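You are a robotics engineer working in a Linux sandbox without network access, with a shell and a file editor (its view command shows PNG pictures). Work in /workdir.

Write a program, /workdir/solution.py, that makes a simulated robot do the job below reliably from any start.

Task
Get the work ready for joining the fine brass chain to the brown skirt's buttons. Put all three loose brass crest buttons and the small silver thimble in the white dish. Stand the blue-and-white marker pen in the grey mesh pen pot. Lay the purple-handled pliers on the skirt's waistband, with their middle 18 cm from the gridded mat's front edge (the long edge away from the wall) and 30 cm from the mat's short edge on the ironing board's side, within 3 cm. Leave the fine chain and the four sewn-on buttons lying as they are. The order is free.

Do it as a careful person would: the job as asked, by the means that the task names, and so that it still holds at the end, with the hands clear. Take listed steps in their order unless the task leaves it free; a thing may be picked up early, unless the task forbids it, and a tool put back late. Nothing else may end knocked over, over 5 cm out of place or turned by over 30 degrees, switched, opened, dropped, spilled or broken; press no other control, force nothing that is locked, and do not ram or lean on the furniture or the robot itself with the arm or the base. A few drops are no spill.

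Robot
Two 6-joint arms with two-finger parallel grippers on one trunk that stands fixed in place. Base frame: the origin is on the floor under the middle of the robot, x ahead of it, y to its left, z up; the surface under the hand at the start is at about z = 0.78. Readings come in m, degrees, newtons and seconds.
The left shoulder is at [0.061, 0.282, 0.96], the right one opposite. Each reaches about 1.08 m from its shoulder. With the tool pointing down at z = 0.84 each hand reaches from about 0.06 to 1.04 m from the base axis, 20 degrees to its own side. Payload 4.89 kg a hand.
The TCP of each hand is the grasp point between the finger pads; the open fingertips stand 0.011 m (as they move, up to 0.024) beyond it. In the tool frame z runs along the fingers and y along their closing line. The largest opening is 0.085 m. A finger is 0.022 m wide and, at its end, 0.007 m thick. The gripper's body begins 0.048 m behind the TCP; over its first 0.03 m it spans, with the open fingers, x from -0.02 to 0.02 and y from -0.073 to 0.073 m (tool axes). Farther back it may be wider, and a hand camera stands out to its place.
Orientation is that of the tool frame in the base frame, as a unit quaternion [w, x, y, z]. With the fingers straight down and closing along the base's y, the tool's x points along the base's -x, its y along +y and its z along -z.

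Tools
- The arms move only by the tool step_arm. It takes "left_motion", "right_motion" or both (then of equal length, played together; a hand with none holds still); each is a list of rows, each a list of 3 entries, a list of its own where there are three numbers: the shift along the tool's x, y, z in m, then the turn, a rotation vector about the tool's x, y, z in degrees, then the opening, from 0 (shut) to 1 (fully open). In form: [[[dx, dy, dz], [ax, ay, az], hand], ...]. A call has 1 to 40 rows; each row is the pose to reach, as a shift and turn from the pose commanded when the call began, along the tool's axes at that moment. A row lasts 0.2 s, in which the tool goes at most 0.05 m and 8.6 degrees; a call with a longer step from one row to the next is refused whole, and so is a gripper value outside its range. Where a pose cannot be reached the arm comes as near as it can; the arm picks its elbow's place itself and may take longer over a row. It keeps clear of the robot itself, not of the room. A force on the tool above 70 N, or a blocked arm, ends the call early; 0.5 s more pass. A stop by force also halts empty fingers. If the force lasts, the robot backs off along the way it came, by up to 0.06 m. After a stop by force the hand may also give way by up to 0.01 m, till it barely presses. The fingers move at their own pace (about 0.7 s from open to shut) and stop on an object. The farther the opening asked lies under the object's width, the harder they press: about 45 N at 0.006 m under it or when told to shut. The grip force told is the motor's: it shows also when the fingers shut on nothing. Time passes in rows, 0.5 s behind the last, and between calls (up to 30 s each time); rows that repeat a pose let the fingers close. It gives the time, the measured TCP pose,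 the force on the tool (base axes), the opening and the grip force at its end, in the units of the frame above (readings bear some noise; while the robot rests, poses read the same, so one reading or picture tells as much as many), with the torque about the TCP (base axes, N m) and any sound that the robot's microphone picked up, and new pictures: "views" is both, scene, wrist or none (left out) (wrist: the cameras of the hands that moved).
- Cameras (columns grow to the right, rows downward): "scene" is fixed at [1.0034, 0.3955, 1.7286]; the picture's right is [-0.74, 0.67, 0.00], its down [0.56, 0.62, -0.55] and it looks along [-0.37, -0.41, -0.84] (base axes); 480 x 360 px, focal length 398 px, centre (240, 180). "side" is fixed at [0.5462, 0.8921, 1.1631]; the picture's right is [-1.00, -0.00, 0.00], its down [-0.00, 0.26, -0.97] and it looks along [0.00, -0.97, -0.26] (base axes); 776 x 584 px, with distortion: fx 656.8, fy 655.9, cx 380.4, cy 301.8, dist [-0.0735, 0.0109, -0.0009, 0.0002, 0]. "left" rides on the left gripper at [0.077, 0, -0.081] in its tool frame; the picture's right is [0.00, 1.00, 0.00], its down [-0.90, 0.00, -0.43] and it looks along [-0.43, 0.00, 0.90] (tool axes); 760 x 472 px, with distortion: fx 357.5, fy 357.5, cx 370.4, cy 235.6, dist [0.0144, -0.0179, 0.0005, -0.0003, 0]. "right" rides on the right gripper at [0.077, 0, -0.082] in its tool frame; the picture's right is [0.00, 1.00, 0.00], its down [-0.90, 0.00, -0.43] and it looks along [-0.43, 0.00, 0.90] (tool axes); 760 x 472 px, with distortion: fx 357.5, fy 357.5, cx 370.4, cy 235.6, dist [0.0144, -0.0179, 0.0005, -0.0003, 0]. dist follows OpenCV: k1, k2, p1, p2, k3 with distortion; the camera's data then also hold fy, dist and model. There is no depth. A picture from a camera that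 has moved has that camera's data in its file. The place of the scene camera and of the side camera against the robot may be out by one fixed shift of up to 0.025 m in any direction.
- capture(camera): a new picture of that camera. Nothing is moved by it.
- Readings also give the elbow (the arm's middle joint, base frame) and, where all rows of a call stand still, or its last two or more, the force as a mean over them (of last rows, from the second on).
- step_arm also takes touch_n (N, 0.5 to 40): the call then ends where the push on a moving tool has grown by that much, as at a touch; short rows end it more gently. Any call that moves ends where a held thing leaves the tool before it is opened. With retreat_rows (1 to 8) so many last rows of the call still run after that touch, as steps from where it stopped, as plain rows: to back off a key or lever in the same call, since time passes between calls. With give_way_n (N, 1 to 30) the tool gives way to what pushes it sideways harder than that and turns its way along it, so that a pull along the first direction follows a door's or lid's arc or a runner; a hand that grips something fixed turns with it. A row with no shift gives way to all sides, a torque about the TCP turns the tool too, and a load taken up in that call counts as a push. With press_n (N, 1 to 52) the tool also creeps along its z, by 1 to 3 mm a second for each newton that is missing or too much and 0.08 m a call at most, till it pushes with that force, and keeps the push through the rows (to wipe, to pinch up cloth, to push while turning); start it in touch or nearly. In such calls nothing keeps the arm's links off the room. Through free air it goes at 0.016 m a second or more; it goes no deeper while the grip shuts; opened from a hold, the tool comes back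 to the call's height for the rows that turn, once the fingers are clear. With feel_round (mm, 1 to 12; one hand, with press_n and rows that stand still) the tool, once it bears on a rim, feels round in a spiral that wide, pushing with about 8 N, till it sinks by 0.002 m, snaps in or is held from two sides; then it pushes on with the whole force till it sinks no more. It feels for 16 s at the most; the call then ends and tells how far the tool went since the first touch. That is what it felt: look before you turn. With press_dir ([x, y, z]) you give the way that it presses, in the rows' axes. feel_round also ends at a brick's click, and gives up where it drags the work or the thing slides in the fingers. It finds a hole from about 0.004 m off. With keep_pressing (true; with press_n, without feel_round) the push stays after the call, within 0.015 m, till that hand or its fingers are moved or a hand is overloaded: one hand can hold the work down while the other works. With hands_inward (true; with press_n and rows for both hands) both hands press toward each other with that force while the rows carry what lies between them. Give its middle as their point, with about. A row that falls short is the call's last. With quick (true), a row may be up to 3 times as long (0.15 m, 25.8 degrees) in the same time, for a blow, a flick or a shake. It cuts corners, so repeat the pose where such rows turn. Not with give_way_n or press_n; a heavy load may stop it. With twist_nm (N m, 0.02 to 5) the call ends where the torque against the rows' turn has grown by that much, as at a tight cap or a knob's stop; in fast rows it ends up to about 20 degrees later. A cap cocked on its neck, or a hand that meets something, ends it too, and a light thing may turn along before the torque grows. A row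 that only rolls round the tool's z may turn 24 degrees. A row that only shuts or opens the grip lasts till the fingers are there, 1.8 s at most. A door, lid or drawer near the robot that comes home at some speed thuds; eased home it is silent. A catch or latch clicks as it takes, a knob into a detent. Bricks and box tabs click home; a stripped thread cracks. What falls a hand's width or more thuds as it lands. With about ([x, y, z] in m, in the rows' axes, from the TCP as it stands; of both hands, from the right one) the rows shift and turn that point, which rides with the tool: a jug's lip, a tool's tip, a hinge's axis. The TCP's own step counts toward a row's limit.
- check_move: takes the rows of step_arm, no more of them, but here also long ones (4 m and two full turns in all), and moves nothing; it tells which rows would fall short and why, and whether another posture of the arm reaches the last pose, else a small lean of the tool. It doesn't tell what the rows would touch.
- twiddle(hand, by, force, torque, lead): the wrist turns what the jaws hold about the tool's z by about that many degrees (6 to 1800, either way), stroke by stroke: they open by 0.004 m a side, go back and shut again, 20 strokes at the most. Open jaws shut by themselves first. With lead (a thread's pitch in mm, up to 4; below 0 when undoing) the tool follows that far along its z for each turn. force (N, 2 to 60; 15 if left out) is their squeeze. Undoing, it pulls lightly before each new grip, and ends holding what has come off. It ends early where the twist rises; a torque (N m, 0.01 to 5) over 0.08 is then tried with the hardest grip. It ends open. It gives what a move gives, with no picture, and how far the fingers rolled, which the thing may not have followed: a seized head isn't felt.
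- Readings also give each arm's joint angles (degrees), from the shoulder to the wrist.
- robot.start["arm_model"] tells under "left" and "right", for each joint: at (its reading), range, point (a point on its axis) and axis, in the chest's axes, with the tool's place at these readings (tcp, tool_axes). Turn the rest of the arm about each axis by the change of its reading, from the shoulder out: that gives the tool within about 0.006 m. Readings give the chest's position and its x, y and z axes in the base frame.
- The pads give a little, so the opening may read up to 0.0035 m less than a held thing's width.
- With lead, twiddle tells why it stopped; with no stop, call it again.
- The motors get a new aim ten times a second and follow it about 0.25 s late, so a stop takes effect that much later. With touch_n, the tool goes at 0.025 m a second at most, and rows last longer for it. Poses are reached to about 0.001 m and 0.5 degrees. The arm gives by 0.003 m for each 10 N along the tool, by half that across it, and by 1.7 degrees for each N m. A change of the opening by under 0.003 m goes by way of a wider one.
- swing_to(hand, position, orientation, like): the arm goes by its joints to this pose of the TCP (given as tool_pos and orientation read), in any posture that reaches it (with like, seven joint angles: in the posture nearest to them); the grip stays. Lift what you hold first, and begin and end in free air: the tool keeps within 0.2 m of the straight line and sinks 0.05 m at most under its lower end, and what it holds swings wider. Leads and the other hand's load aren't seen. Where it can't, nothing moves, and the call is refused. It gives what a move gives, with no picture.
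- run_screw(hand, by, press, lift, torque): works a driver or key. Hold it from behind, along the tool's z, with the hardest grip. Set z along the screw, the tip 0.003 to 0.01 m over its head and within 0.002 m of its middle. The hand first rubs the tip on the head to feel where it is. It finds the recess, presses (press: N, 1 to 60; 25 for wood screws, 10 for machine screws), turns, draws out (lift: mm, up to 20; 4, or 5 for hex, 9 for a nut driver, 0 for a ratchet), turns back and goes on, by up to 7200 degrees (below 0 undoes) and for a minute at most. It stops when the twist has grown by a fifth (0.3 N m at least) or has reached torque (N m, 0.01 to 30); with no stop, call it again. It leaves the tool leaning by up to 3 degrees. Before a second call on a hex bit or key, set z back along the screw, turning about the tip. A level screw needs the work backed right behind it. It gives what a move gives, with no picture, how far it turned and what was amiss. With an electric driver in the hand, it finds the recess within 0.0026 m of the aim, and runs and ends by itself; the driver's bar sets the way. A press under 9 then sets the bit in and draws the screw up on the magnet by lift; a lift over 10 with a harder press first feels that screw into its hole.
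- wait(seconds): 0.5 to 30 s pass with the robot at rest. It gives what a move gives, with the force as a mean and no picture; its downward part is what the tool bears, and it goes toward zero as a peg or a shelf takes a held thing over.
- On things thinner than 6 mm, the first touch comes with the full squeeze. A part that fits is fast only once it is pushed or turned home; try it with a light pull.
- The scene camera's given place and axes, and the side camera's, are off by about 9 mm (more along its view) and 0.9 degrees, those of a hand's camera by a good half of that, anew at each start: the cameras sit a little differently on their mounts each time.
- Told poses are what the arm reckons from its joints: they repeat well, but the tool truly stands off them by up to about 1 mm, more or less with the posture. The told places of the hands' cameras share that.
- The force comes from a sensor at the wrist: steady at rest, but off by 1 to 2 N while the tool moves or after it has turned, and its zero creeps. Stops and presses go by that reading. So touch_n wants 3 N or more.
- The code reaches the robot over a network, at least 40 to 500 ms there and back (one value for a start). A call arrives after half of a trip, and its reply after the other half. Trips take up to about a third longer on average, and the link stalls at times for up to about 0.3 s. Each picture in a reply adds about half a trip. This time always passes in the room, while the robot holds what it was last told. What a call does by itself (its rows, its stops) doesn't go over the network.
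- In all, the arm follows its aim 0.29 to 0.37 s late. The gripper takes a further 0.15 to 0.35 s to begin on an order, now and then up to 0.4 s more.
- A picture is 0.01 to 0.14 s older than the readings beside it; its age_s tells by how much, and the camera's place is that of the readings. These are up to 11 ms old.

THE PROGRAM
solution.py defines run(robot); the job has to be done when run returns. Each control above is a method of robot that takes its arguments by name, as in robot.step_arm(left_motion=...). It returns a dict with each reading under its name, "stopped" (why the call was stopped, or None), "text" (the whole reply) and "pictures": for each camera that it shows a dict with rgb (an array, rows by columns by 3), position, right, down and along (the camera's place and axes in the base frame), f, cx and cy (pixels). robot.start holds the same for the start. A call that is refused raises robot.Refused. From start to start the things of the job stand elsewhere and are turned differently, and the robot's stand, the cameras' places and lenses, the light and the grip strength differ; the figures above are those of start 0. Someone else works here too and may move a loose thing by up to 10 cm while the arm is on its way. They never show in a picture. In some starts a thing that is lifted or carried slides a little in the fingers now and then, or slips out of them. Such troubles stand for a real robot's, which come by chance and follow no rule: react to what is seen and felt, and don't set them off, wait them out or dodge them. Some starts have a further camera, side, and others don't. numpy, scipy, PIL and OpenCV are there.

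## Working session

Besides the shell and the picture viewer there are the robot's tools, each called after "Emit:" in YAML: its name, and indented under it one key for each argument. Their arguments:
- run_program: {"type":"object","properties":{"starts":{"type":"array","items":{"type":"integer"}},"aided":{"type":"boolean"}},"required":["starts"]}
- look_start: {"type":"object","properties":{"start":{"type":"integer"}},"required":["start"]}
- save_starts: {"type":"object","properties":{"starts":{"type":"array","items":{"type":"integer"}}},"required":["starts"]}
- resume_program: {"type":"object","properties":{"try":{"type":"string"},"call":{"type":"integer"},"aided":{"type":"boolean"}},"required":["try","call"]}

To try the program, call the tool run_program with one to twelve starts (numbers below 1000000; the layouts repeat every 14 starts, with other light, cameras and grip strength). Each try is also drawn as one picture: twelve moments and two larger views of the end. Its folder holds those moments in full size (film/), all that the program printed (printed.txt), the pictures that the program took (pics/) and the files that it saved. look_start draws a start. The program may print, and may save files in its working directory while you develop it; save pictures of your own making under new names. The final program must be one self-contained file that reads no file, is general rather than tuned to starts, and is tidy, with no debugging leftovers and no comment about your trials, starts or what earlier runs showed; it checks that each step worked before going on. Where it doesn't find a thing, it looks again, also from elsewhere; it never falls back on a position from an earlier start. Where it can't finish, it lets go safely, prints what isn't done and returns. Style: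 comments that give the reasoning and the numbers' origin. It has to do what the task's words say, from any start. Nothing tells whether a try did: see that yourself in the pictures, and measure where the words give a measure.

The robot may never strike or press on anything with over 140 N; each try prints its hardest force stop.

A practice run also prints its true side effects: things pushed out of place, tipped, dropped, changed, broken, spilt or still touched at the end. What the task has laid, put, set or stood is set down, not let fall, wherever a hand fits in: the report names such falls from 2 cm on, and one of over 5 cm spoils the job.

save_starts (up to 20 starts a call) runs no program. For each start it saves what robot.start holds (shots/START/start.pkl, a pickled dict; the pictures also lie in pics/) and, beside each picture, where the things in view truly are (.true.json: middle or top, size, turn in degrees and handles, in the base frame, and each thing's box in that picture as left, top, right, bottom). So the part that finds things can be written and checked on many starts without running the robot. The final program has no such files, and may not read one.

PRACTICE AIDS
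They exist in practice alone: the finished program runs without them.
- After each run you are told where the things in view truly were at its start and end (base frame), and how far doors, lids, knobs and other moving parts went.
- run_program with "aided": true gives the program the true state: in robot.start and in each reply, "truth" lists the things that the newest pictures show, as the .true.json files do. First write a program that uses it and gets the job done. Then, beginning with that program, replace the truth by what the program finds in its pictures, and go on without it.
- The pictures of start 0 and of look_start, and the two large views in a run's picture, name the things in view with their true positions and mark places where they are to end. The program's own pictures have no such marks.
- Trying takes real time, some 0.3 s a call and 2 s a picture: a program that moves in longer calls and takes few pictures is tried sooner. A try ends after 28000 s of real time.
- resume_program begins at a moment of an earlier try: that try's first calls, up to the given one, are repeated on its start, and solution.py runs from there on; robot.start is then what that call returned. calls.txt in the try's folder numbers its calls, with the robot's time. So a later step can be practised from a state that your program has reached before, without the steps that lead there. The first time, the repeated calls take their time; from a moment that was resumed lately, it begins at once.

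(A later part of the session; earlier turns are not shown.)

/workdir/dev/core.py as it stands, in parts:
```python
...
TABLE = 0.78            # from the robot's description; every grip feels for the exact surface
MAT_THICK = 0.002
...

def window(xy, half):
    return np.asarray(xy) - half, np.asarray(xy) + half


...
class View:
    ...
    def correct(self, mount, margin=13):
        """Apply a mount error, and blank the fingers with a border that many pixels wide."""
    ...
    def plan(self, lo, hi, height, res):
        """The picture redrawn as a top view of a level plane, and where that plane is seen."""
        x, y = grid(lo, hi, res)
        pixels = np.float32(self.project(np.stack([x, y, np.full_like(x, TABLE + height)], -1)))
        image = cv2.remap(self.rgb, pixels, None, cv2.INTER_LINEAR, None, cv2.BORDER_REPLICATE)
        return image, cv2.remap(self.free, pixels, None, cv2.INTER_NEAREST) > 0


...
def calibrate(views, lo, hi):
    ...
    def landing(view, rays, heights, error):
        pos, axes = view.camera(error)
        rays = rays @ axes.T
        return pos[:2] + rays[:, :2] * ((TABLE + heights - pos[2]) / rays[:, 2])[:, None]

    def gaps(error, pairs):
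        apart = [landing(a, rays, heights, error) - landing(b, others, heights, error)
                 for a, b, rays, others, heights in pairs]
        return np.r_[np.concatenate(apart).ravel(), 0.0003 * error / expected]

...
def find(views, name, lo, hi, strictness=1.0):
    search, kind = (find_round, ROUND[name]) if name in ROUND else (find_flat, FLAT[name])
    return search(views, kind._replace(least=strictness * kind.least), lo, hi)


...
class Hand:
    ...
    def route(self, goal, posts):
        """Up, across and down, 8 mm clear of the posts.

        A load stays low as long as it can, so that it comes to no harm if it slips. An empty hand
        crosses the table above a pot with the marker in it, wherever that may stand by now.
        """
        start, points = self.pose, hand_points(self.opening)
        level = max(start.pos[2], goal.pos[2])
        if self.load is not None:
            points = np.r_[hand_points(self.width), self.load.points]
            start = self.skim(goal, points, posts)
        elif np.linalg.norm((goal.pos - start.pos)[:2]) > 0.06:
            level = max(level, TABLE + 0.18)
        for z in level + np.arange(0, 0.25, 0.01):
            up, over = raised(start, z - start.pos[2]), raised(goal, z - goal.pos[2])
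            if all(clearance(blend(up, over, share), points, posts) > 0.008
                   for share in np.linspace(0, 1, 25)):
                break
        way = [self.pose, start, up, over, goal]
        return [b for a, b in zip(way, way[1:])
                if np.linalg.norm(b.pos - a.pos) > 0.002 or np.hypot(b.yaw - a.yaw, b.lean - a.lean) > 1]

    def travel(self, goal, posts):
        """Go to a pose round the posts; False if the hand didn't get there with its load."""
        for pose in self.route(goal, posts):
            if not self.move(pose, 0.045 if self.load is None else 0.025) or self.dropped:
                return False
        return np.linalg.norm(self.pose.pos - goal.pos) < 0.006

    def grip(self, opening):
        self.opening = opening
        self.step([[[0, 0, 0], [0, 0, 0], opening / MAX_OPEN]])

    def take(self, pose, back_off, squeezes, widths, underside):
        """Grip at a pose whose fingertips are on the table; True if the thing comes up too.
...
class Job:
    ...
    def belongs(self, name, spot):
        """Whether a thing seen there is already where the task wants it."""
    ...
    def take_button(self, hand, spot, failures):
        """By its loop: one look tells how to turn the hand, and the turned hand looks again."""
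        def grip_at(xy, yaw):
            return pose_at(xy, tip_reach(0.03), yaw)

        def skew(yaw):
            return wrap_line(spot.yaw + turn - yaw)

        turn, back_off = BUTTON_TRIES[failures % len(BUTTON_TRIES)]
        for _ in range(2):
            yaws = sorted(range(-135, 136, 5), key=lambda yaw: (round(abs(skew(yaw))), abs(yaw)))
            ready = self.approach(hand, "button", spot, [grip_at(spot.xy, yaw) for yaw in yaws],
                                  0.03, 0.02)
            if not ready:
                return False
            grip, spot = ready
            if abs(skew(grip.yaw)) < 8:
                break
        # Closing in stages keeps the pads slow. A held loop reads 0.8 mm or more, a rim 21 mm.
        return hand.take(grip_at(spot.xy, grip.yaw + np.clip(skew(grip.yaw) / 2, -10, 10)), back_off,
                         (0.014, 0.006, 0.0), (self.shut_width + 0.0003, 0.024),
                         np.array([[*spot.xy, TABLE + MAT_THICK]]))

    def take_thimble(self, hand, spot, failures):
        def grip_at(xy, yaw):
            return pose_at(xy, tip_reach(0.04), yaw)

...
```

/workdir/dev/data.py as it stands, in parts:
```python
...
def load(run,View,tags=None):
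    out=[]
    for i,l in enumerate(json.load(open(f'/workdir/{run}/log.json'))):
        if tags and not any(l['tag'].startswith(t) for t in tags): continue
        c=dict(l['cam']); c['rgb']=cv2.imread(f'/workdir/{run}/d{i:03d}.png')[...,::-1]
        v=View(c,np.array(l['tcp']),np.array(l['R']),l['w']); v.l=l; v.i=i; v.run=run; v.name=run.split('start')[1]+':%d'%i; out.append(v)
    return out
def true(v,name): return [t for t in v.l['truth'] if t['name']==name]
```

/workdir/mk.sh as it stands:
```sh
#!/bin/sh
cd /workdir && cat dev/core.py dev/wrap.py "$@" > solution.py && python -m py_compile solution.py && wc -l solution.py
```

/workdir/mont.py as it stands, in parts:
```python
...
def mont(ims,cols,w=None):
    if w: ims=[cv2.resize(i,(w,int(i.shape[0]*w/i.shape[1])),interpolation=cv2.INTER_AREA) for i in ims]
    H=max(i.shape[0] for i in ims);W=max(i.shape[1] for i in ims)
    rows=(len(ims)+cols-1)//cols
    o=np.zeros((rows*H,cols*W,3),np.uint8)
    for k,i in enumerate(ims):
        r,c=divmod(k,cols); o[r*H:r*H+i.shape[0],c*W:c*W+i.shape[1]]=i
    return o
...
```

```bash
cd /workdir && cat > dev/ed.py <<'E'
class Ed:
    def __init__(s,f='/workdir/dev/core.py'): s.f=f; s.s=open(f).read()
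    def rep(s,a,b,n=1):
        assert s.s.count(a)==n,(s.s.count(a),a); s.s=s.s.replace(a,b)
    def between(s,a,b,new):
        i=s.s.index(a); j=s.s.index(b,i); s.s=s.s[:i]+new+s.s[j:]
    def save(s): open(s.f,'w').write(s.s)
E
python - <<'E'
import sys; sys.path.insert(0,'/workdir/dev')
from ed import Ed
e=Ed()
e.between('''        way = [self.pose, start, up, over, goal]''','''    def travel(''','''        way = [self.pose, start, up, over]
        return [b for a, b in zip(way, way[1:]) if apart(a, b) and apart(b, goal)] + [goal]

''')
e.rep('''def window(xy, half):''','''def apart(a, b):
    return np.linalg.norm(b.pos - a.pos) > 0.002 or np.hypot(b.yaw - a.yaw, b.lean - a.lean) > 1


def window(xy, half):''')
e.rep('''        apart = [landing(a, rays, heights, error) - landing(b, others, heights, error)
                 for a, b, rays, others, heights in pairs]
        return np.r_[np.concatenate(apart).ravel(), 0.0003 * error / expected]''','''        misses = [landing(a, rays, heights, error) - landing(b, others, heights, error)
                  for a, b, rays, others, heights in pairs]
        return np.r_[np.concatenate(misses).ravel(), 0.0003 * error / expected]''')
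e.rep('''        # Closing in stages keeps the pads slow. A held loop reads 0.8 mm or more, a rim 21 mm.
        return hand.take(grip_at(spot.xy, grip.yaw + np.clip(skew(grip.yaw) / 2, -10, 10)), back_off,
                         (0.014, 0.006, 0.0), (self.shut_width + 0.0003, 0.024),
                         np.array([[*spot.xy, TABLE + MAT_THICK]]))
''','''        yaw = grip.yaw + np.clip(skew(grip.yaw) / 2, -10, 10)       # between the two looks
        # Closing in stages keeps the pads slow. A held loop reads 0.8 mm or more, a rim 21 mm.
        return hand.take(grip_at(spot.xy, yaw), back_off, (0.014, 0.006, 0.0),
                         (self.shut_width + 0.0003, 0.024), np.array([[*spot.xy, TABLE + MAT_THICK]]))
''')
e.save()
E
./mk.sh
```

```text
1200 solution.py
```

Emit:
run_program:
  starts: [20,36]
  aided: true

```text
start 20: the program ran to its end; ended at 413 s after 248 calls; force stops 0; side effects: none; picture: runs/022_start20/film.png
truly, at the start (base frame, m): spare crest button middle [0.78, 0.3, 0.785], turned -70.0 degrees; white dish middle [0.51, 0.174, 0.79], turned 8.0 degrees; spare crest button middle [0.765, 0.26, 0.785], turned 40.0 degrees; spare crest button middle [0.835, 0.31, 0.785], turned -150.0 degrees; thimble middle [0.686, 0.216, 0.791], turned 40.0 degrees; fabric marker middle [0.608, 0.03, 0.789], turned 146.0 degrees; pen pot middle [0.634, -0.156, 0.829], turned -80.0 degrees; chain-nose pliers middle [0.603, -0.045, 0.784], turned 0.0 degrees; gathered skirt middle [0.992, -0.105, 0.786], its own corners [[0.848, 0.048, 0.789], [0.864, -0.262, 0.788], [1.247, -0.377, 0.783], [1.24, 0.155, 0.783]], 100% lying open; fine brass chain middle [0.918, -0.038, 0.788]; chain-nose pliers grip middle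 [0.601, -0.024, 0.783], turned to 17.0 degrees (shut 17.0, open 0.0)
truly, at the end (base frame, m): spare crest button middle [0.509, 0.16, 0.787], turned -70.0 degrees; white dish middle [0.51, 0.174, 0.79], turned 8.0 degrees; spare crest button middle [0.509, 0.191, 0.787], turned 41.0 degrees; spare crest button middle [0.525, 0.173, 0.787], turned -146.0 degrees; thimble middle [0.493, 0.175, 0.795], turned 41.0 degrees; fabric marker middle [0.653, -0.159, 0.851], turned -2.0 degrees; pen pot middle [0.634, -0.156, 0.829], turned -80.0 degrees; chain-nose pliers middle [0.902, -0.25, 0.788], turned -80.0 degrees; gathered skirt middle [0.992, -0.105, 0.786], its own corners [[0.848, 0.048, 0.789], [0.864, -0.262, 0.786], [1.247, -0.377, 0.783], [1.24, 0.155, 0.783]], 100% lying open; fine brass chain middle [0.918, -0.038, 0.788]
truly, parts that move: chain-nose pliers grip turns from 17 (shut) to 0 (open) degrees: 17 at the start, -0 to 17 on the way, 16.6 at the end; ring side turns from 0 (shut) to -30 (open) degrees: 0 at the start, 0 to 0 on the way, 0 at the end; ring side turns from 0 (shut) to -30 (open) degrees: -0 at the start, -0 to -0 on the way, -0 at the end; ring side turns from 0 (shut) to -30 (open) degrees: 0 at the start, 0 to 0 on the way, 0 at the end; ring side turns from 0 (shut) to -30 (open) degrees: -0 at the start, -0 to -0 on the way, -0 at the end; ring side turns from 0 (shut) to -30 (open) degrees: 0 at the start, 0 to 0 on the way, 0 at the end
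All done and checked.
ALL ALL g+ dis+ g+ dis+ g+ dis+ BUT?+ g+ dis+ THI?+ g+ pli+ PLI?+ g+ mar+ MAR?+ MAR?- ALL MAR?+ PLI?+ THI?+ BUT?+ t=413

start 36: the program ran to its end; ended at 353 s after 219 calls; force stops 0; side effects: none; picture: runs/022_start36/film.png
truly, at the start (base frame, m): spare crest button middle [0.78, 0.3, 0.785], turned -70.0 degrees; white dish middle [0.647, 0.176, 0.79], turned 6.0 degrees; spare crest button middle [0.765, 0.26, 0.785], turned 40.0 degrees; spare crest button middle [0.835, 0.31, 0.785], turned -150.0 degrees; thimble middle [0.682, 0.537, 0.791], turned 14.0 degrees; fabric marker middle [0.633, -0.285, 0.789], turned -172.0 degrees; pen pot middle [0.486, -0.101, 0.829], turned 96.0 degrees; chain-nose pliers middle [0.605, -0.018, 0.784], turned 0.0 degrees; gathered skirt middle [0.992, -0.105, 0.786], its own corners [[0.848, 0.048, 0.789], [0.864, -0.261, 0.788], [1.247, -0.377, 0.783], [1.24, 0.156, 0.783]], 100% lying open; fine brass chain middle [0.918, -0.038, 0.788]; chain-nose pliers grip middle [0.603, 0.003, 0.783], turned to 17.0 degrees (shut 17.0, open 0.0)
truly, at the end (base frame, m): spare crest button middle [0.645, 0.161, 0.787], turned -69.0 degrees; white dish middle [0.647, 0.176, 0.79], turned 6.0 degrees; spare crest button middle [0.645, 0.192, 0.787], turned 40.0 degrees; spare crest button middle [0.661, 0.176, 0.787], turned -150.0 degrees; thimble middle [0.63, 0.177, 0.795], turned 13.0 degrees; fabric marker middle [0.505, -0.101, 0.851], turned 0.0 degrees; pen pot middle [0.486, -0.101, 0.829], turned 96.0 degrees; chain-nose pliers middle [0.901, -0.25, 0.788], turned -79.0 degrees; gathered skirt middle [0.992, -0.105, 0.786], its own corners [[0.848, 0.048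, 0.789], [0.864, -0.262, 0.786], [1.247, -0.377, 0.783], [1.24, 0.156, 0.783]], 100% lying open; fine brass chain middle [0.918, -0.038, 0.788]
truly, parts that move: chain-nose pliers grip turns from 17 (shut) to 0 (open) degrees: 17 at the start, -0 to 17.3 on the way, 17.3 at the end; ring side turns from 0 (shut) to -30 (open) degrees: 0 at the start, 0 to 0 on the way, 0 at the end; ring side turns from 0 (shut) to -30 (open) degrees: -0 at the start, -0 to -0 on the way, -0 at the end; ring side turns from 0 (shut) to -30 (open) degrees: 0 at the start, 0 to 0 on the way, 0 at the end; ring side turns from 0 (shut) to -30 (open) degrees: 0 at the start, 0 to 0 on the way, 0 at the end; ring side turns from 0 (shut) to -30 (open) degrees: 0 at the start, 0 to 0 on the way, 0 at the end
All done and checked.
ALL ALL g+ dis+ g+ dis+ g+ dis+ BUT?+ g+ dis+ THI?+ g+ pli+ PLI?+ g+ mar+ MAR?+ MAR?+ PLI?+ THI?+ BUT?+ t=352
```

```bash
cd /workdir; grep -h -E "TRUE|MOVED|STOP|failed|slow|sound" runs/022_start*/events.txt | cut -c1-150; grep -n -A22 "marker_done" runs/022_start20/events.txt | grep -v "note" | cut -c1-150 | head -50
```

```text
 105.5  slow call 15
 111.8    TRUE spare crest button [0.765, 0.26, 0.785] 40.0 180 rel=9
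 149.8    TRUE spare crest button [0.78, 0.3, 0.785] -70.0 180 rel=-1
 188.6    TRUE spare crest button [0.835, 0.31, 0.785] -150.0 180 rel=18
 224.4    TRUE thimble [0.686, 0.216, 0.791] 40.0 0 rel=-40
 264.0    TRUE chain-nose pliers [0.603, -0.045, 0.784] 0.0 0 rel=-10
 289.4      slow call 37
 292.6        slow call 46
 308.1    TRUE fabric marker [0.608, 0.03, 0.789] 146.0 0 rel=0
 103.7  slow call 17
 109.1    TRUE spare crest button [0.765, 0.26, 0.785] 40.0 180 rel=5
 143.0    TRUE spare crest button [0.78, 0.3, 0.785] -70.0 180 rel=14
 177.8    TRUE spare crest button [0.835, 0.31, 0.785] -150.0 180 rel=-4
 210.2    TRUE thimble [0.682, 0.537, 0.791] 14.0 0 rel=-14
 248.3    TRUE chain-nose pliers [0.605, -0.018, 0.784] 0.0 0 rel=-9
 269.1      slow call 34
 272.2        slow call 51
 287.1    TRUE fabric marker [0.633, -0.285, 0.789] -172.0 0 rel=1
182: 341.8  marker_done r
183- 345.9    confirm r pot v34
184- 345.9      find pot v34 1 S(0.6349,-0.1564,0|0.74)[0.9, -0.4]
185- 345.9     -> confirm S(0.6349,-0.1564,0|0.74) 
186- 345.9    find marker v34 1 S(0.6409,-0.1564,-6|0.64)[-12.1, 2.6]
187: 345.9   -> marker_done True 
188: 345.9  marker_done r
189- 347.3    confirm r pot v35
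190- 347.3      find pot v35 1 S(0.6336,-0.1561,0|0.76)[-0.4, -0.1]
191- 347.3     -> confirm S(0.6336,-0.1561,0|0.76) 
192- 347.3    find marker v35 1 S(0.6406,-0.1571,-6|0.65)[-12.4, 1.9] S(0.7286,-0.1671,173|0.60)[75.6, -8.1]
193- 350.9    confirm r pot v36
194- 350.9      find pot v36 1 S(0.6350,-0.1573,0|0.68)[1.0, -1.3]
195- 350.9     -> confirm S(0.6350,-0.1573,0|0.68) 
196- 350.9    find marker v36 1 S(0.6400,-0.1563,0|0.65)[-13.0, 2.7] S(0.7280,-0.1553,-179|0.61)[75.0, 3.7]
197: 350.9   -> marker_done False 
198- 350.9  search_all r marker
200- 382.9      find marker v43 7
202- 382.9    find marker v43 7
203- 382.9   -> search_all [v37 v38 v39 v40..] 
204: 382.9  marker_done r
205- 386.7    confirm r pot v44
206- 386.7      find pot v44 1 S(0.6339,-0.1557,0|0.75)[-0.1, 0.3]
207- 386.7     -> confirm S(0.6339,-0.1557,0|0.75) 
208- 386.7    find marker v44 1 S(0.6409,-0.1557,-8|0.65)[-12.1, 3.3]
209: 386.7   -> marker_done True 
210- 386.7  pliers_done r
211- 391.4    find pliers v45 1 S(0.9130,-0.2730,-89|0.83)[11.0, -23.0]
212- 391.4   -> pliers_done True 
213- 391.4  park [[0.5088 0.1745 0.051 0.021] [0.5088 0.1745 0.03 0.027] [0.6339 -0.1557 0.055 0.142]]
214- 399.0   -> park None w=0.0848
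215- 399.0  thimble_done l
216- 399.0    look_in_dish l
217- 405.5      confirm l dish v46
218- 405.5        find dish v46 1 S(0.5092,0.1740,0|0.97)[-0.8, 0.0]
219- 405.5       -> confirm S(0.5092,0.1740,0|0.97) 
220- 405.5      find button v46 1 S(0.5092,0.1588,0|0.48)[0.2, -1.2] S(0.5300,0.1723,0|0.38)[5.0, -0.7] S(0.5105,0.1909,0|0.35)[1.5, -0.1]
221- 405.5     -> look_in_dish v46 
222- 405.5   -> thimble_done True 
223- 405.5  buttons_done l
224- 405.5    look_in_dish l
225- 406.8      confirm l dish v47
226- 406.8        find dish v47 1 S(0.5086,0.1748,0|0.95)[-1.4, 0.8]
227- 406.8       -> confirm S(0.5086,0.1748,0|0.95) 
228- 406.8      find button v47 1 S(0.5087,0.1589,0|0.47)[-0.3, -1.1] S(0.5296,0.1727,0|0.38)[4.6, -0.3] S(0.5101,0.1916,0|0.31)[1.1, 0.6]
229- 406.8     -> look_in_dish v47 
230- 406.8   -> buttons_done True 
231- 406.8  park [[0.5086 0.1748 0.051 0.021] [0.5086 0.1748 0.03 0.027] [0.6339 -0.1557 0.055 0.142]]
```

View /workdir/runs/022_start36/film.png

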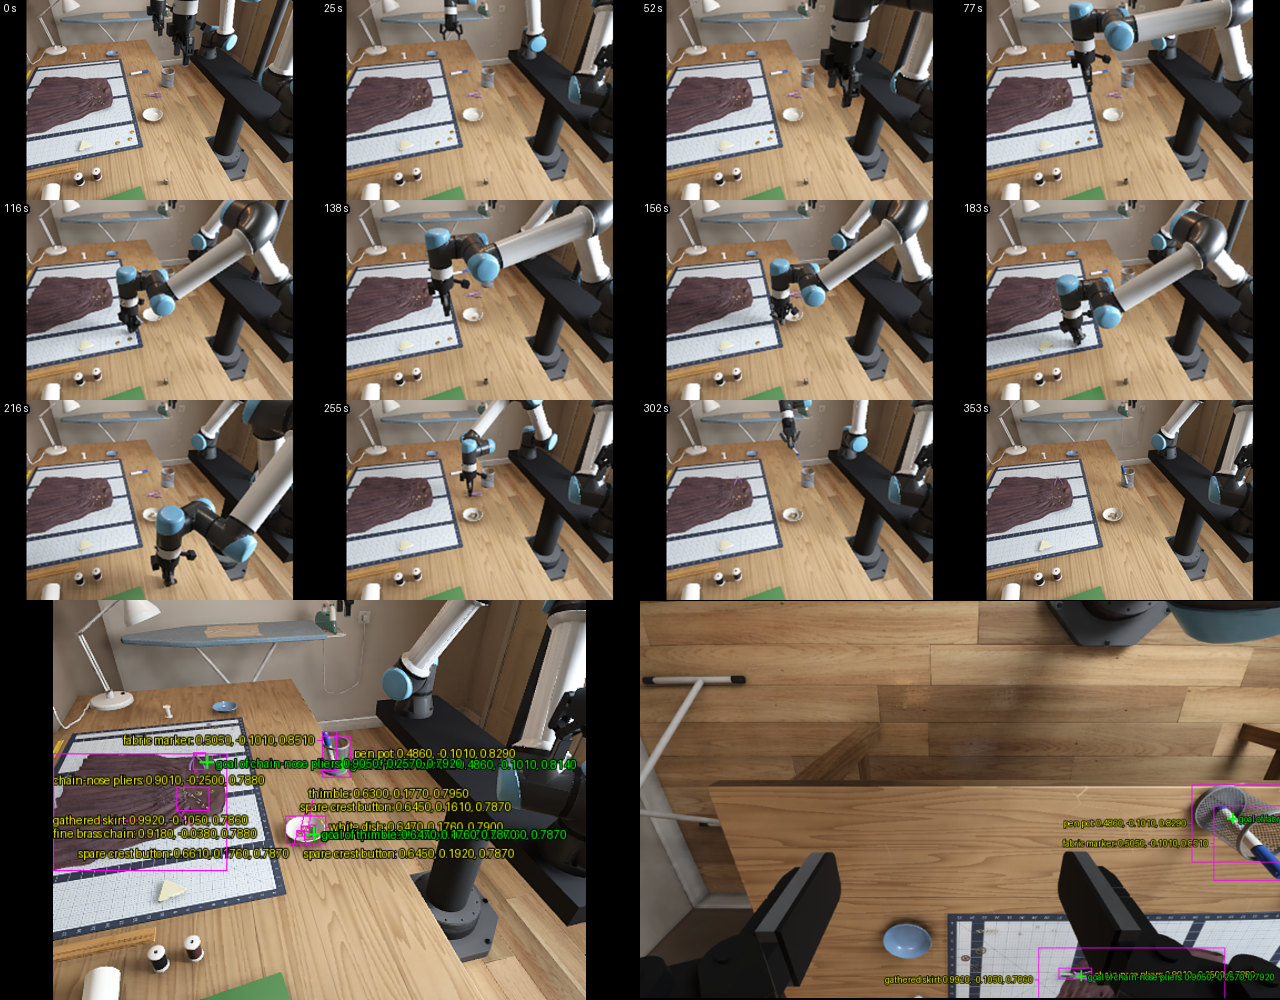

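```bash
cd /workdir && cat > dev/t_dish.py <<'E'
import sys; sys.path[:0]=['dev','.']
from core import *; from data import *; from mont import mont
ims=[]
for r in sys.argv[1:]:
    for v in load(r,View,['look_in_dish']):
        v.correct(np.array(v.l['mount'])); v.wood=np.array(v.l['wood'])
        c=np.array(true(v,'white dish')[0]['centre'][:2])
        im=cv2.resize(v.plan(*window(c,.05),.0075,.0005)[0][...,::-1],(250,250))
        f=find([v],'button',*window(c,.045),0.6)
        for s in f: cv2.putText(im,'%.2f'%s.score,np.int32(((s.xy-c+.05)/.0004)[::-1])+[-14,-20],0,.4,(0,0,255))
        cv2.putText(im,v.name,(2,12),0,.45,(255,0,0)); ims.append(im)
cv2.imwrite('v/a.png',mont(ims,5))
E
python dev/t_dish.py runs/022_start20 runs/022_start36
```

```text
(no output)
```

View /workdir/v/a.png

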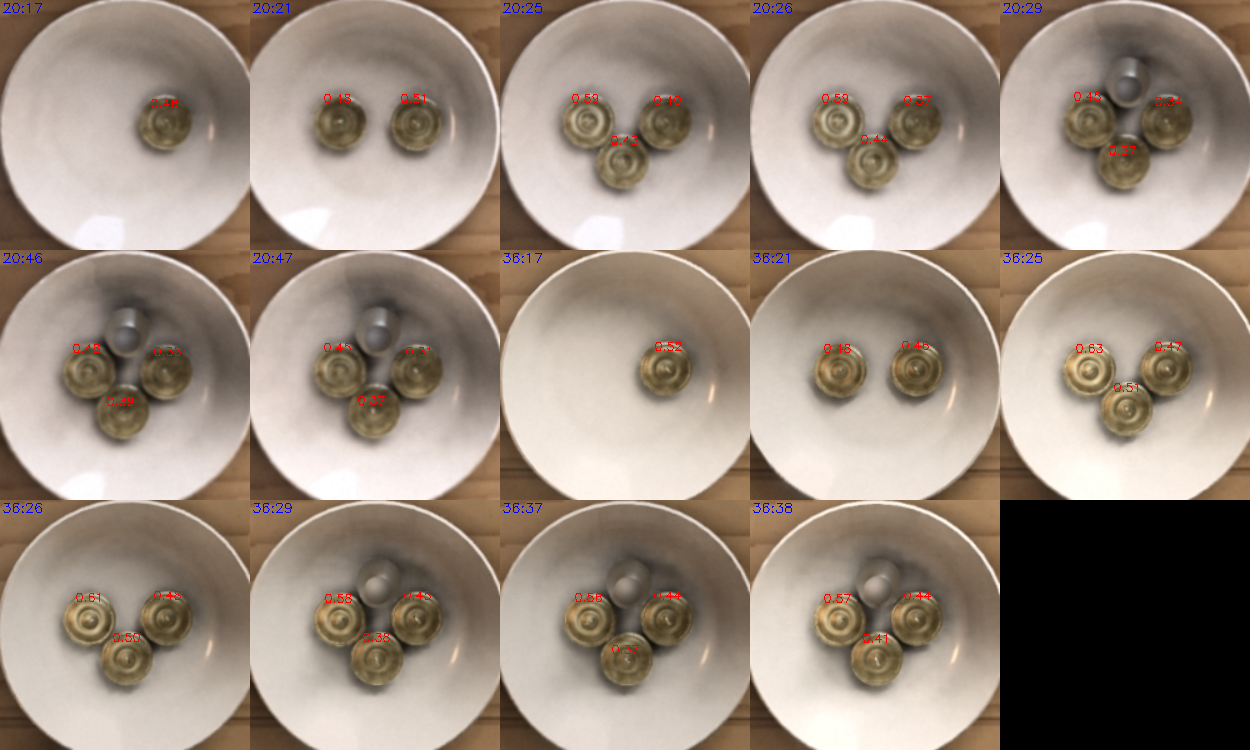

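```bash
cd /workdir && python - <<'E'
import sys; sys.path.insert(0,'/workdir/dev')
from ed import Ed
e=Ed()
e.rep('''                self.in_dish = [spot.xy - dish.xy
                                for spot in find([view], "button", *window(dish.xy, 0.045))
                                if self.belongs("button", spot)]
''','''                # The hand's shade dims their rings, but on white nothing else looks like brass.
                found = find([view], "button", *window(dish.xy, 0.045), 0.7)
                self.in_dish = [spot.xy - dish.xy for spot in found if self.belongs("button", spot)]
''')
e.rep('''                lying = find([view], "marker", *window(pot.xy, 0.12))
                if blue > 60 and all(self.belongs("marker", spot) for spot in lying):
''','''                # One that lies fits by about 0.9, one that leans in the pot by up to 0.65.
                if blue > 60 and not find([view], "marker", *window(pot.xy, 0.12), 1.25):
''')
e.save()
E
./mk.sh
```

```text
1200 solution.py
```

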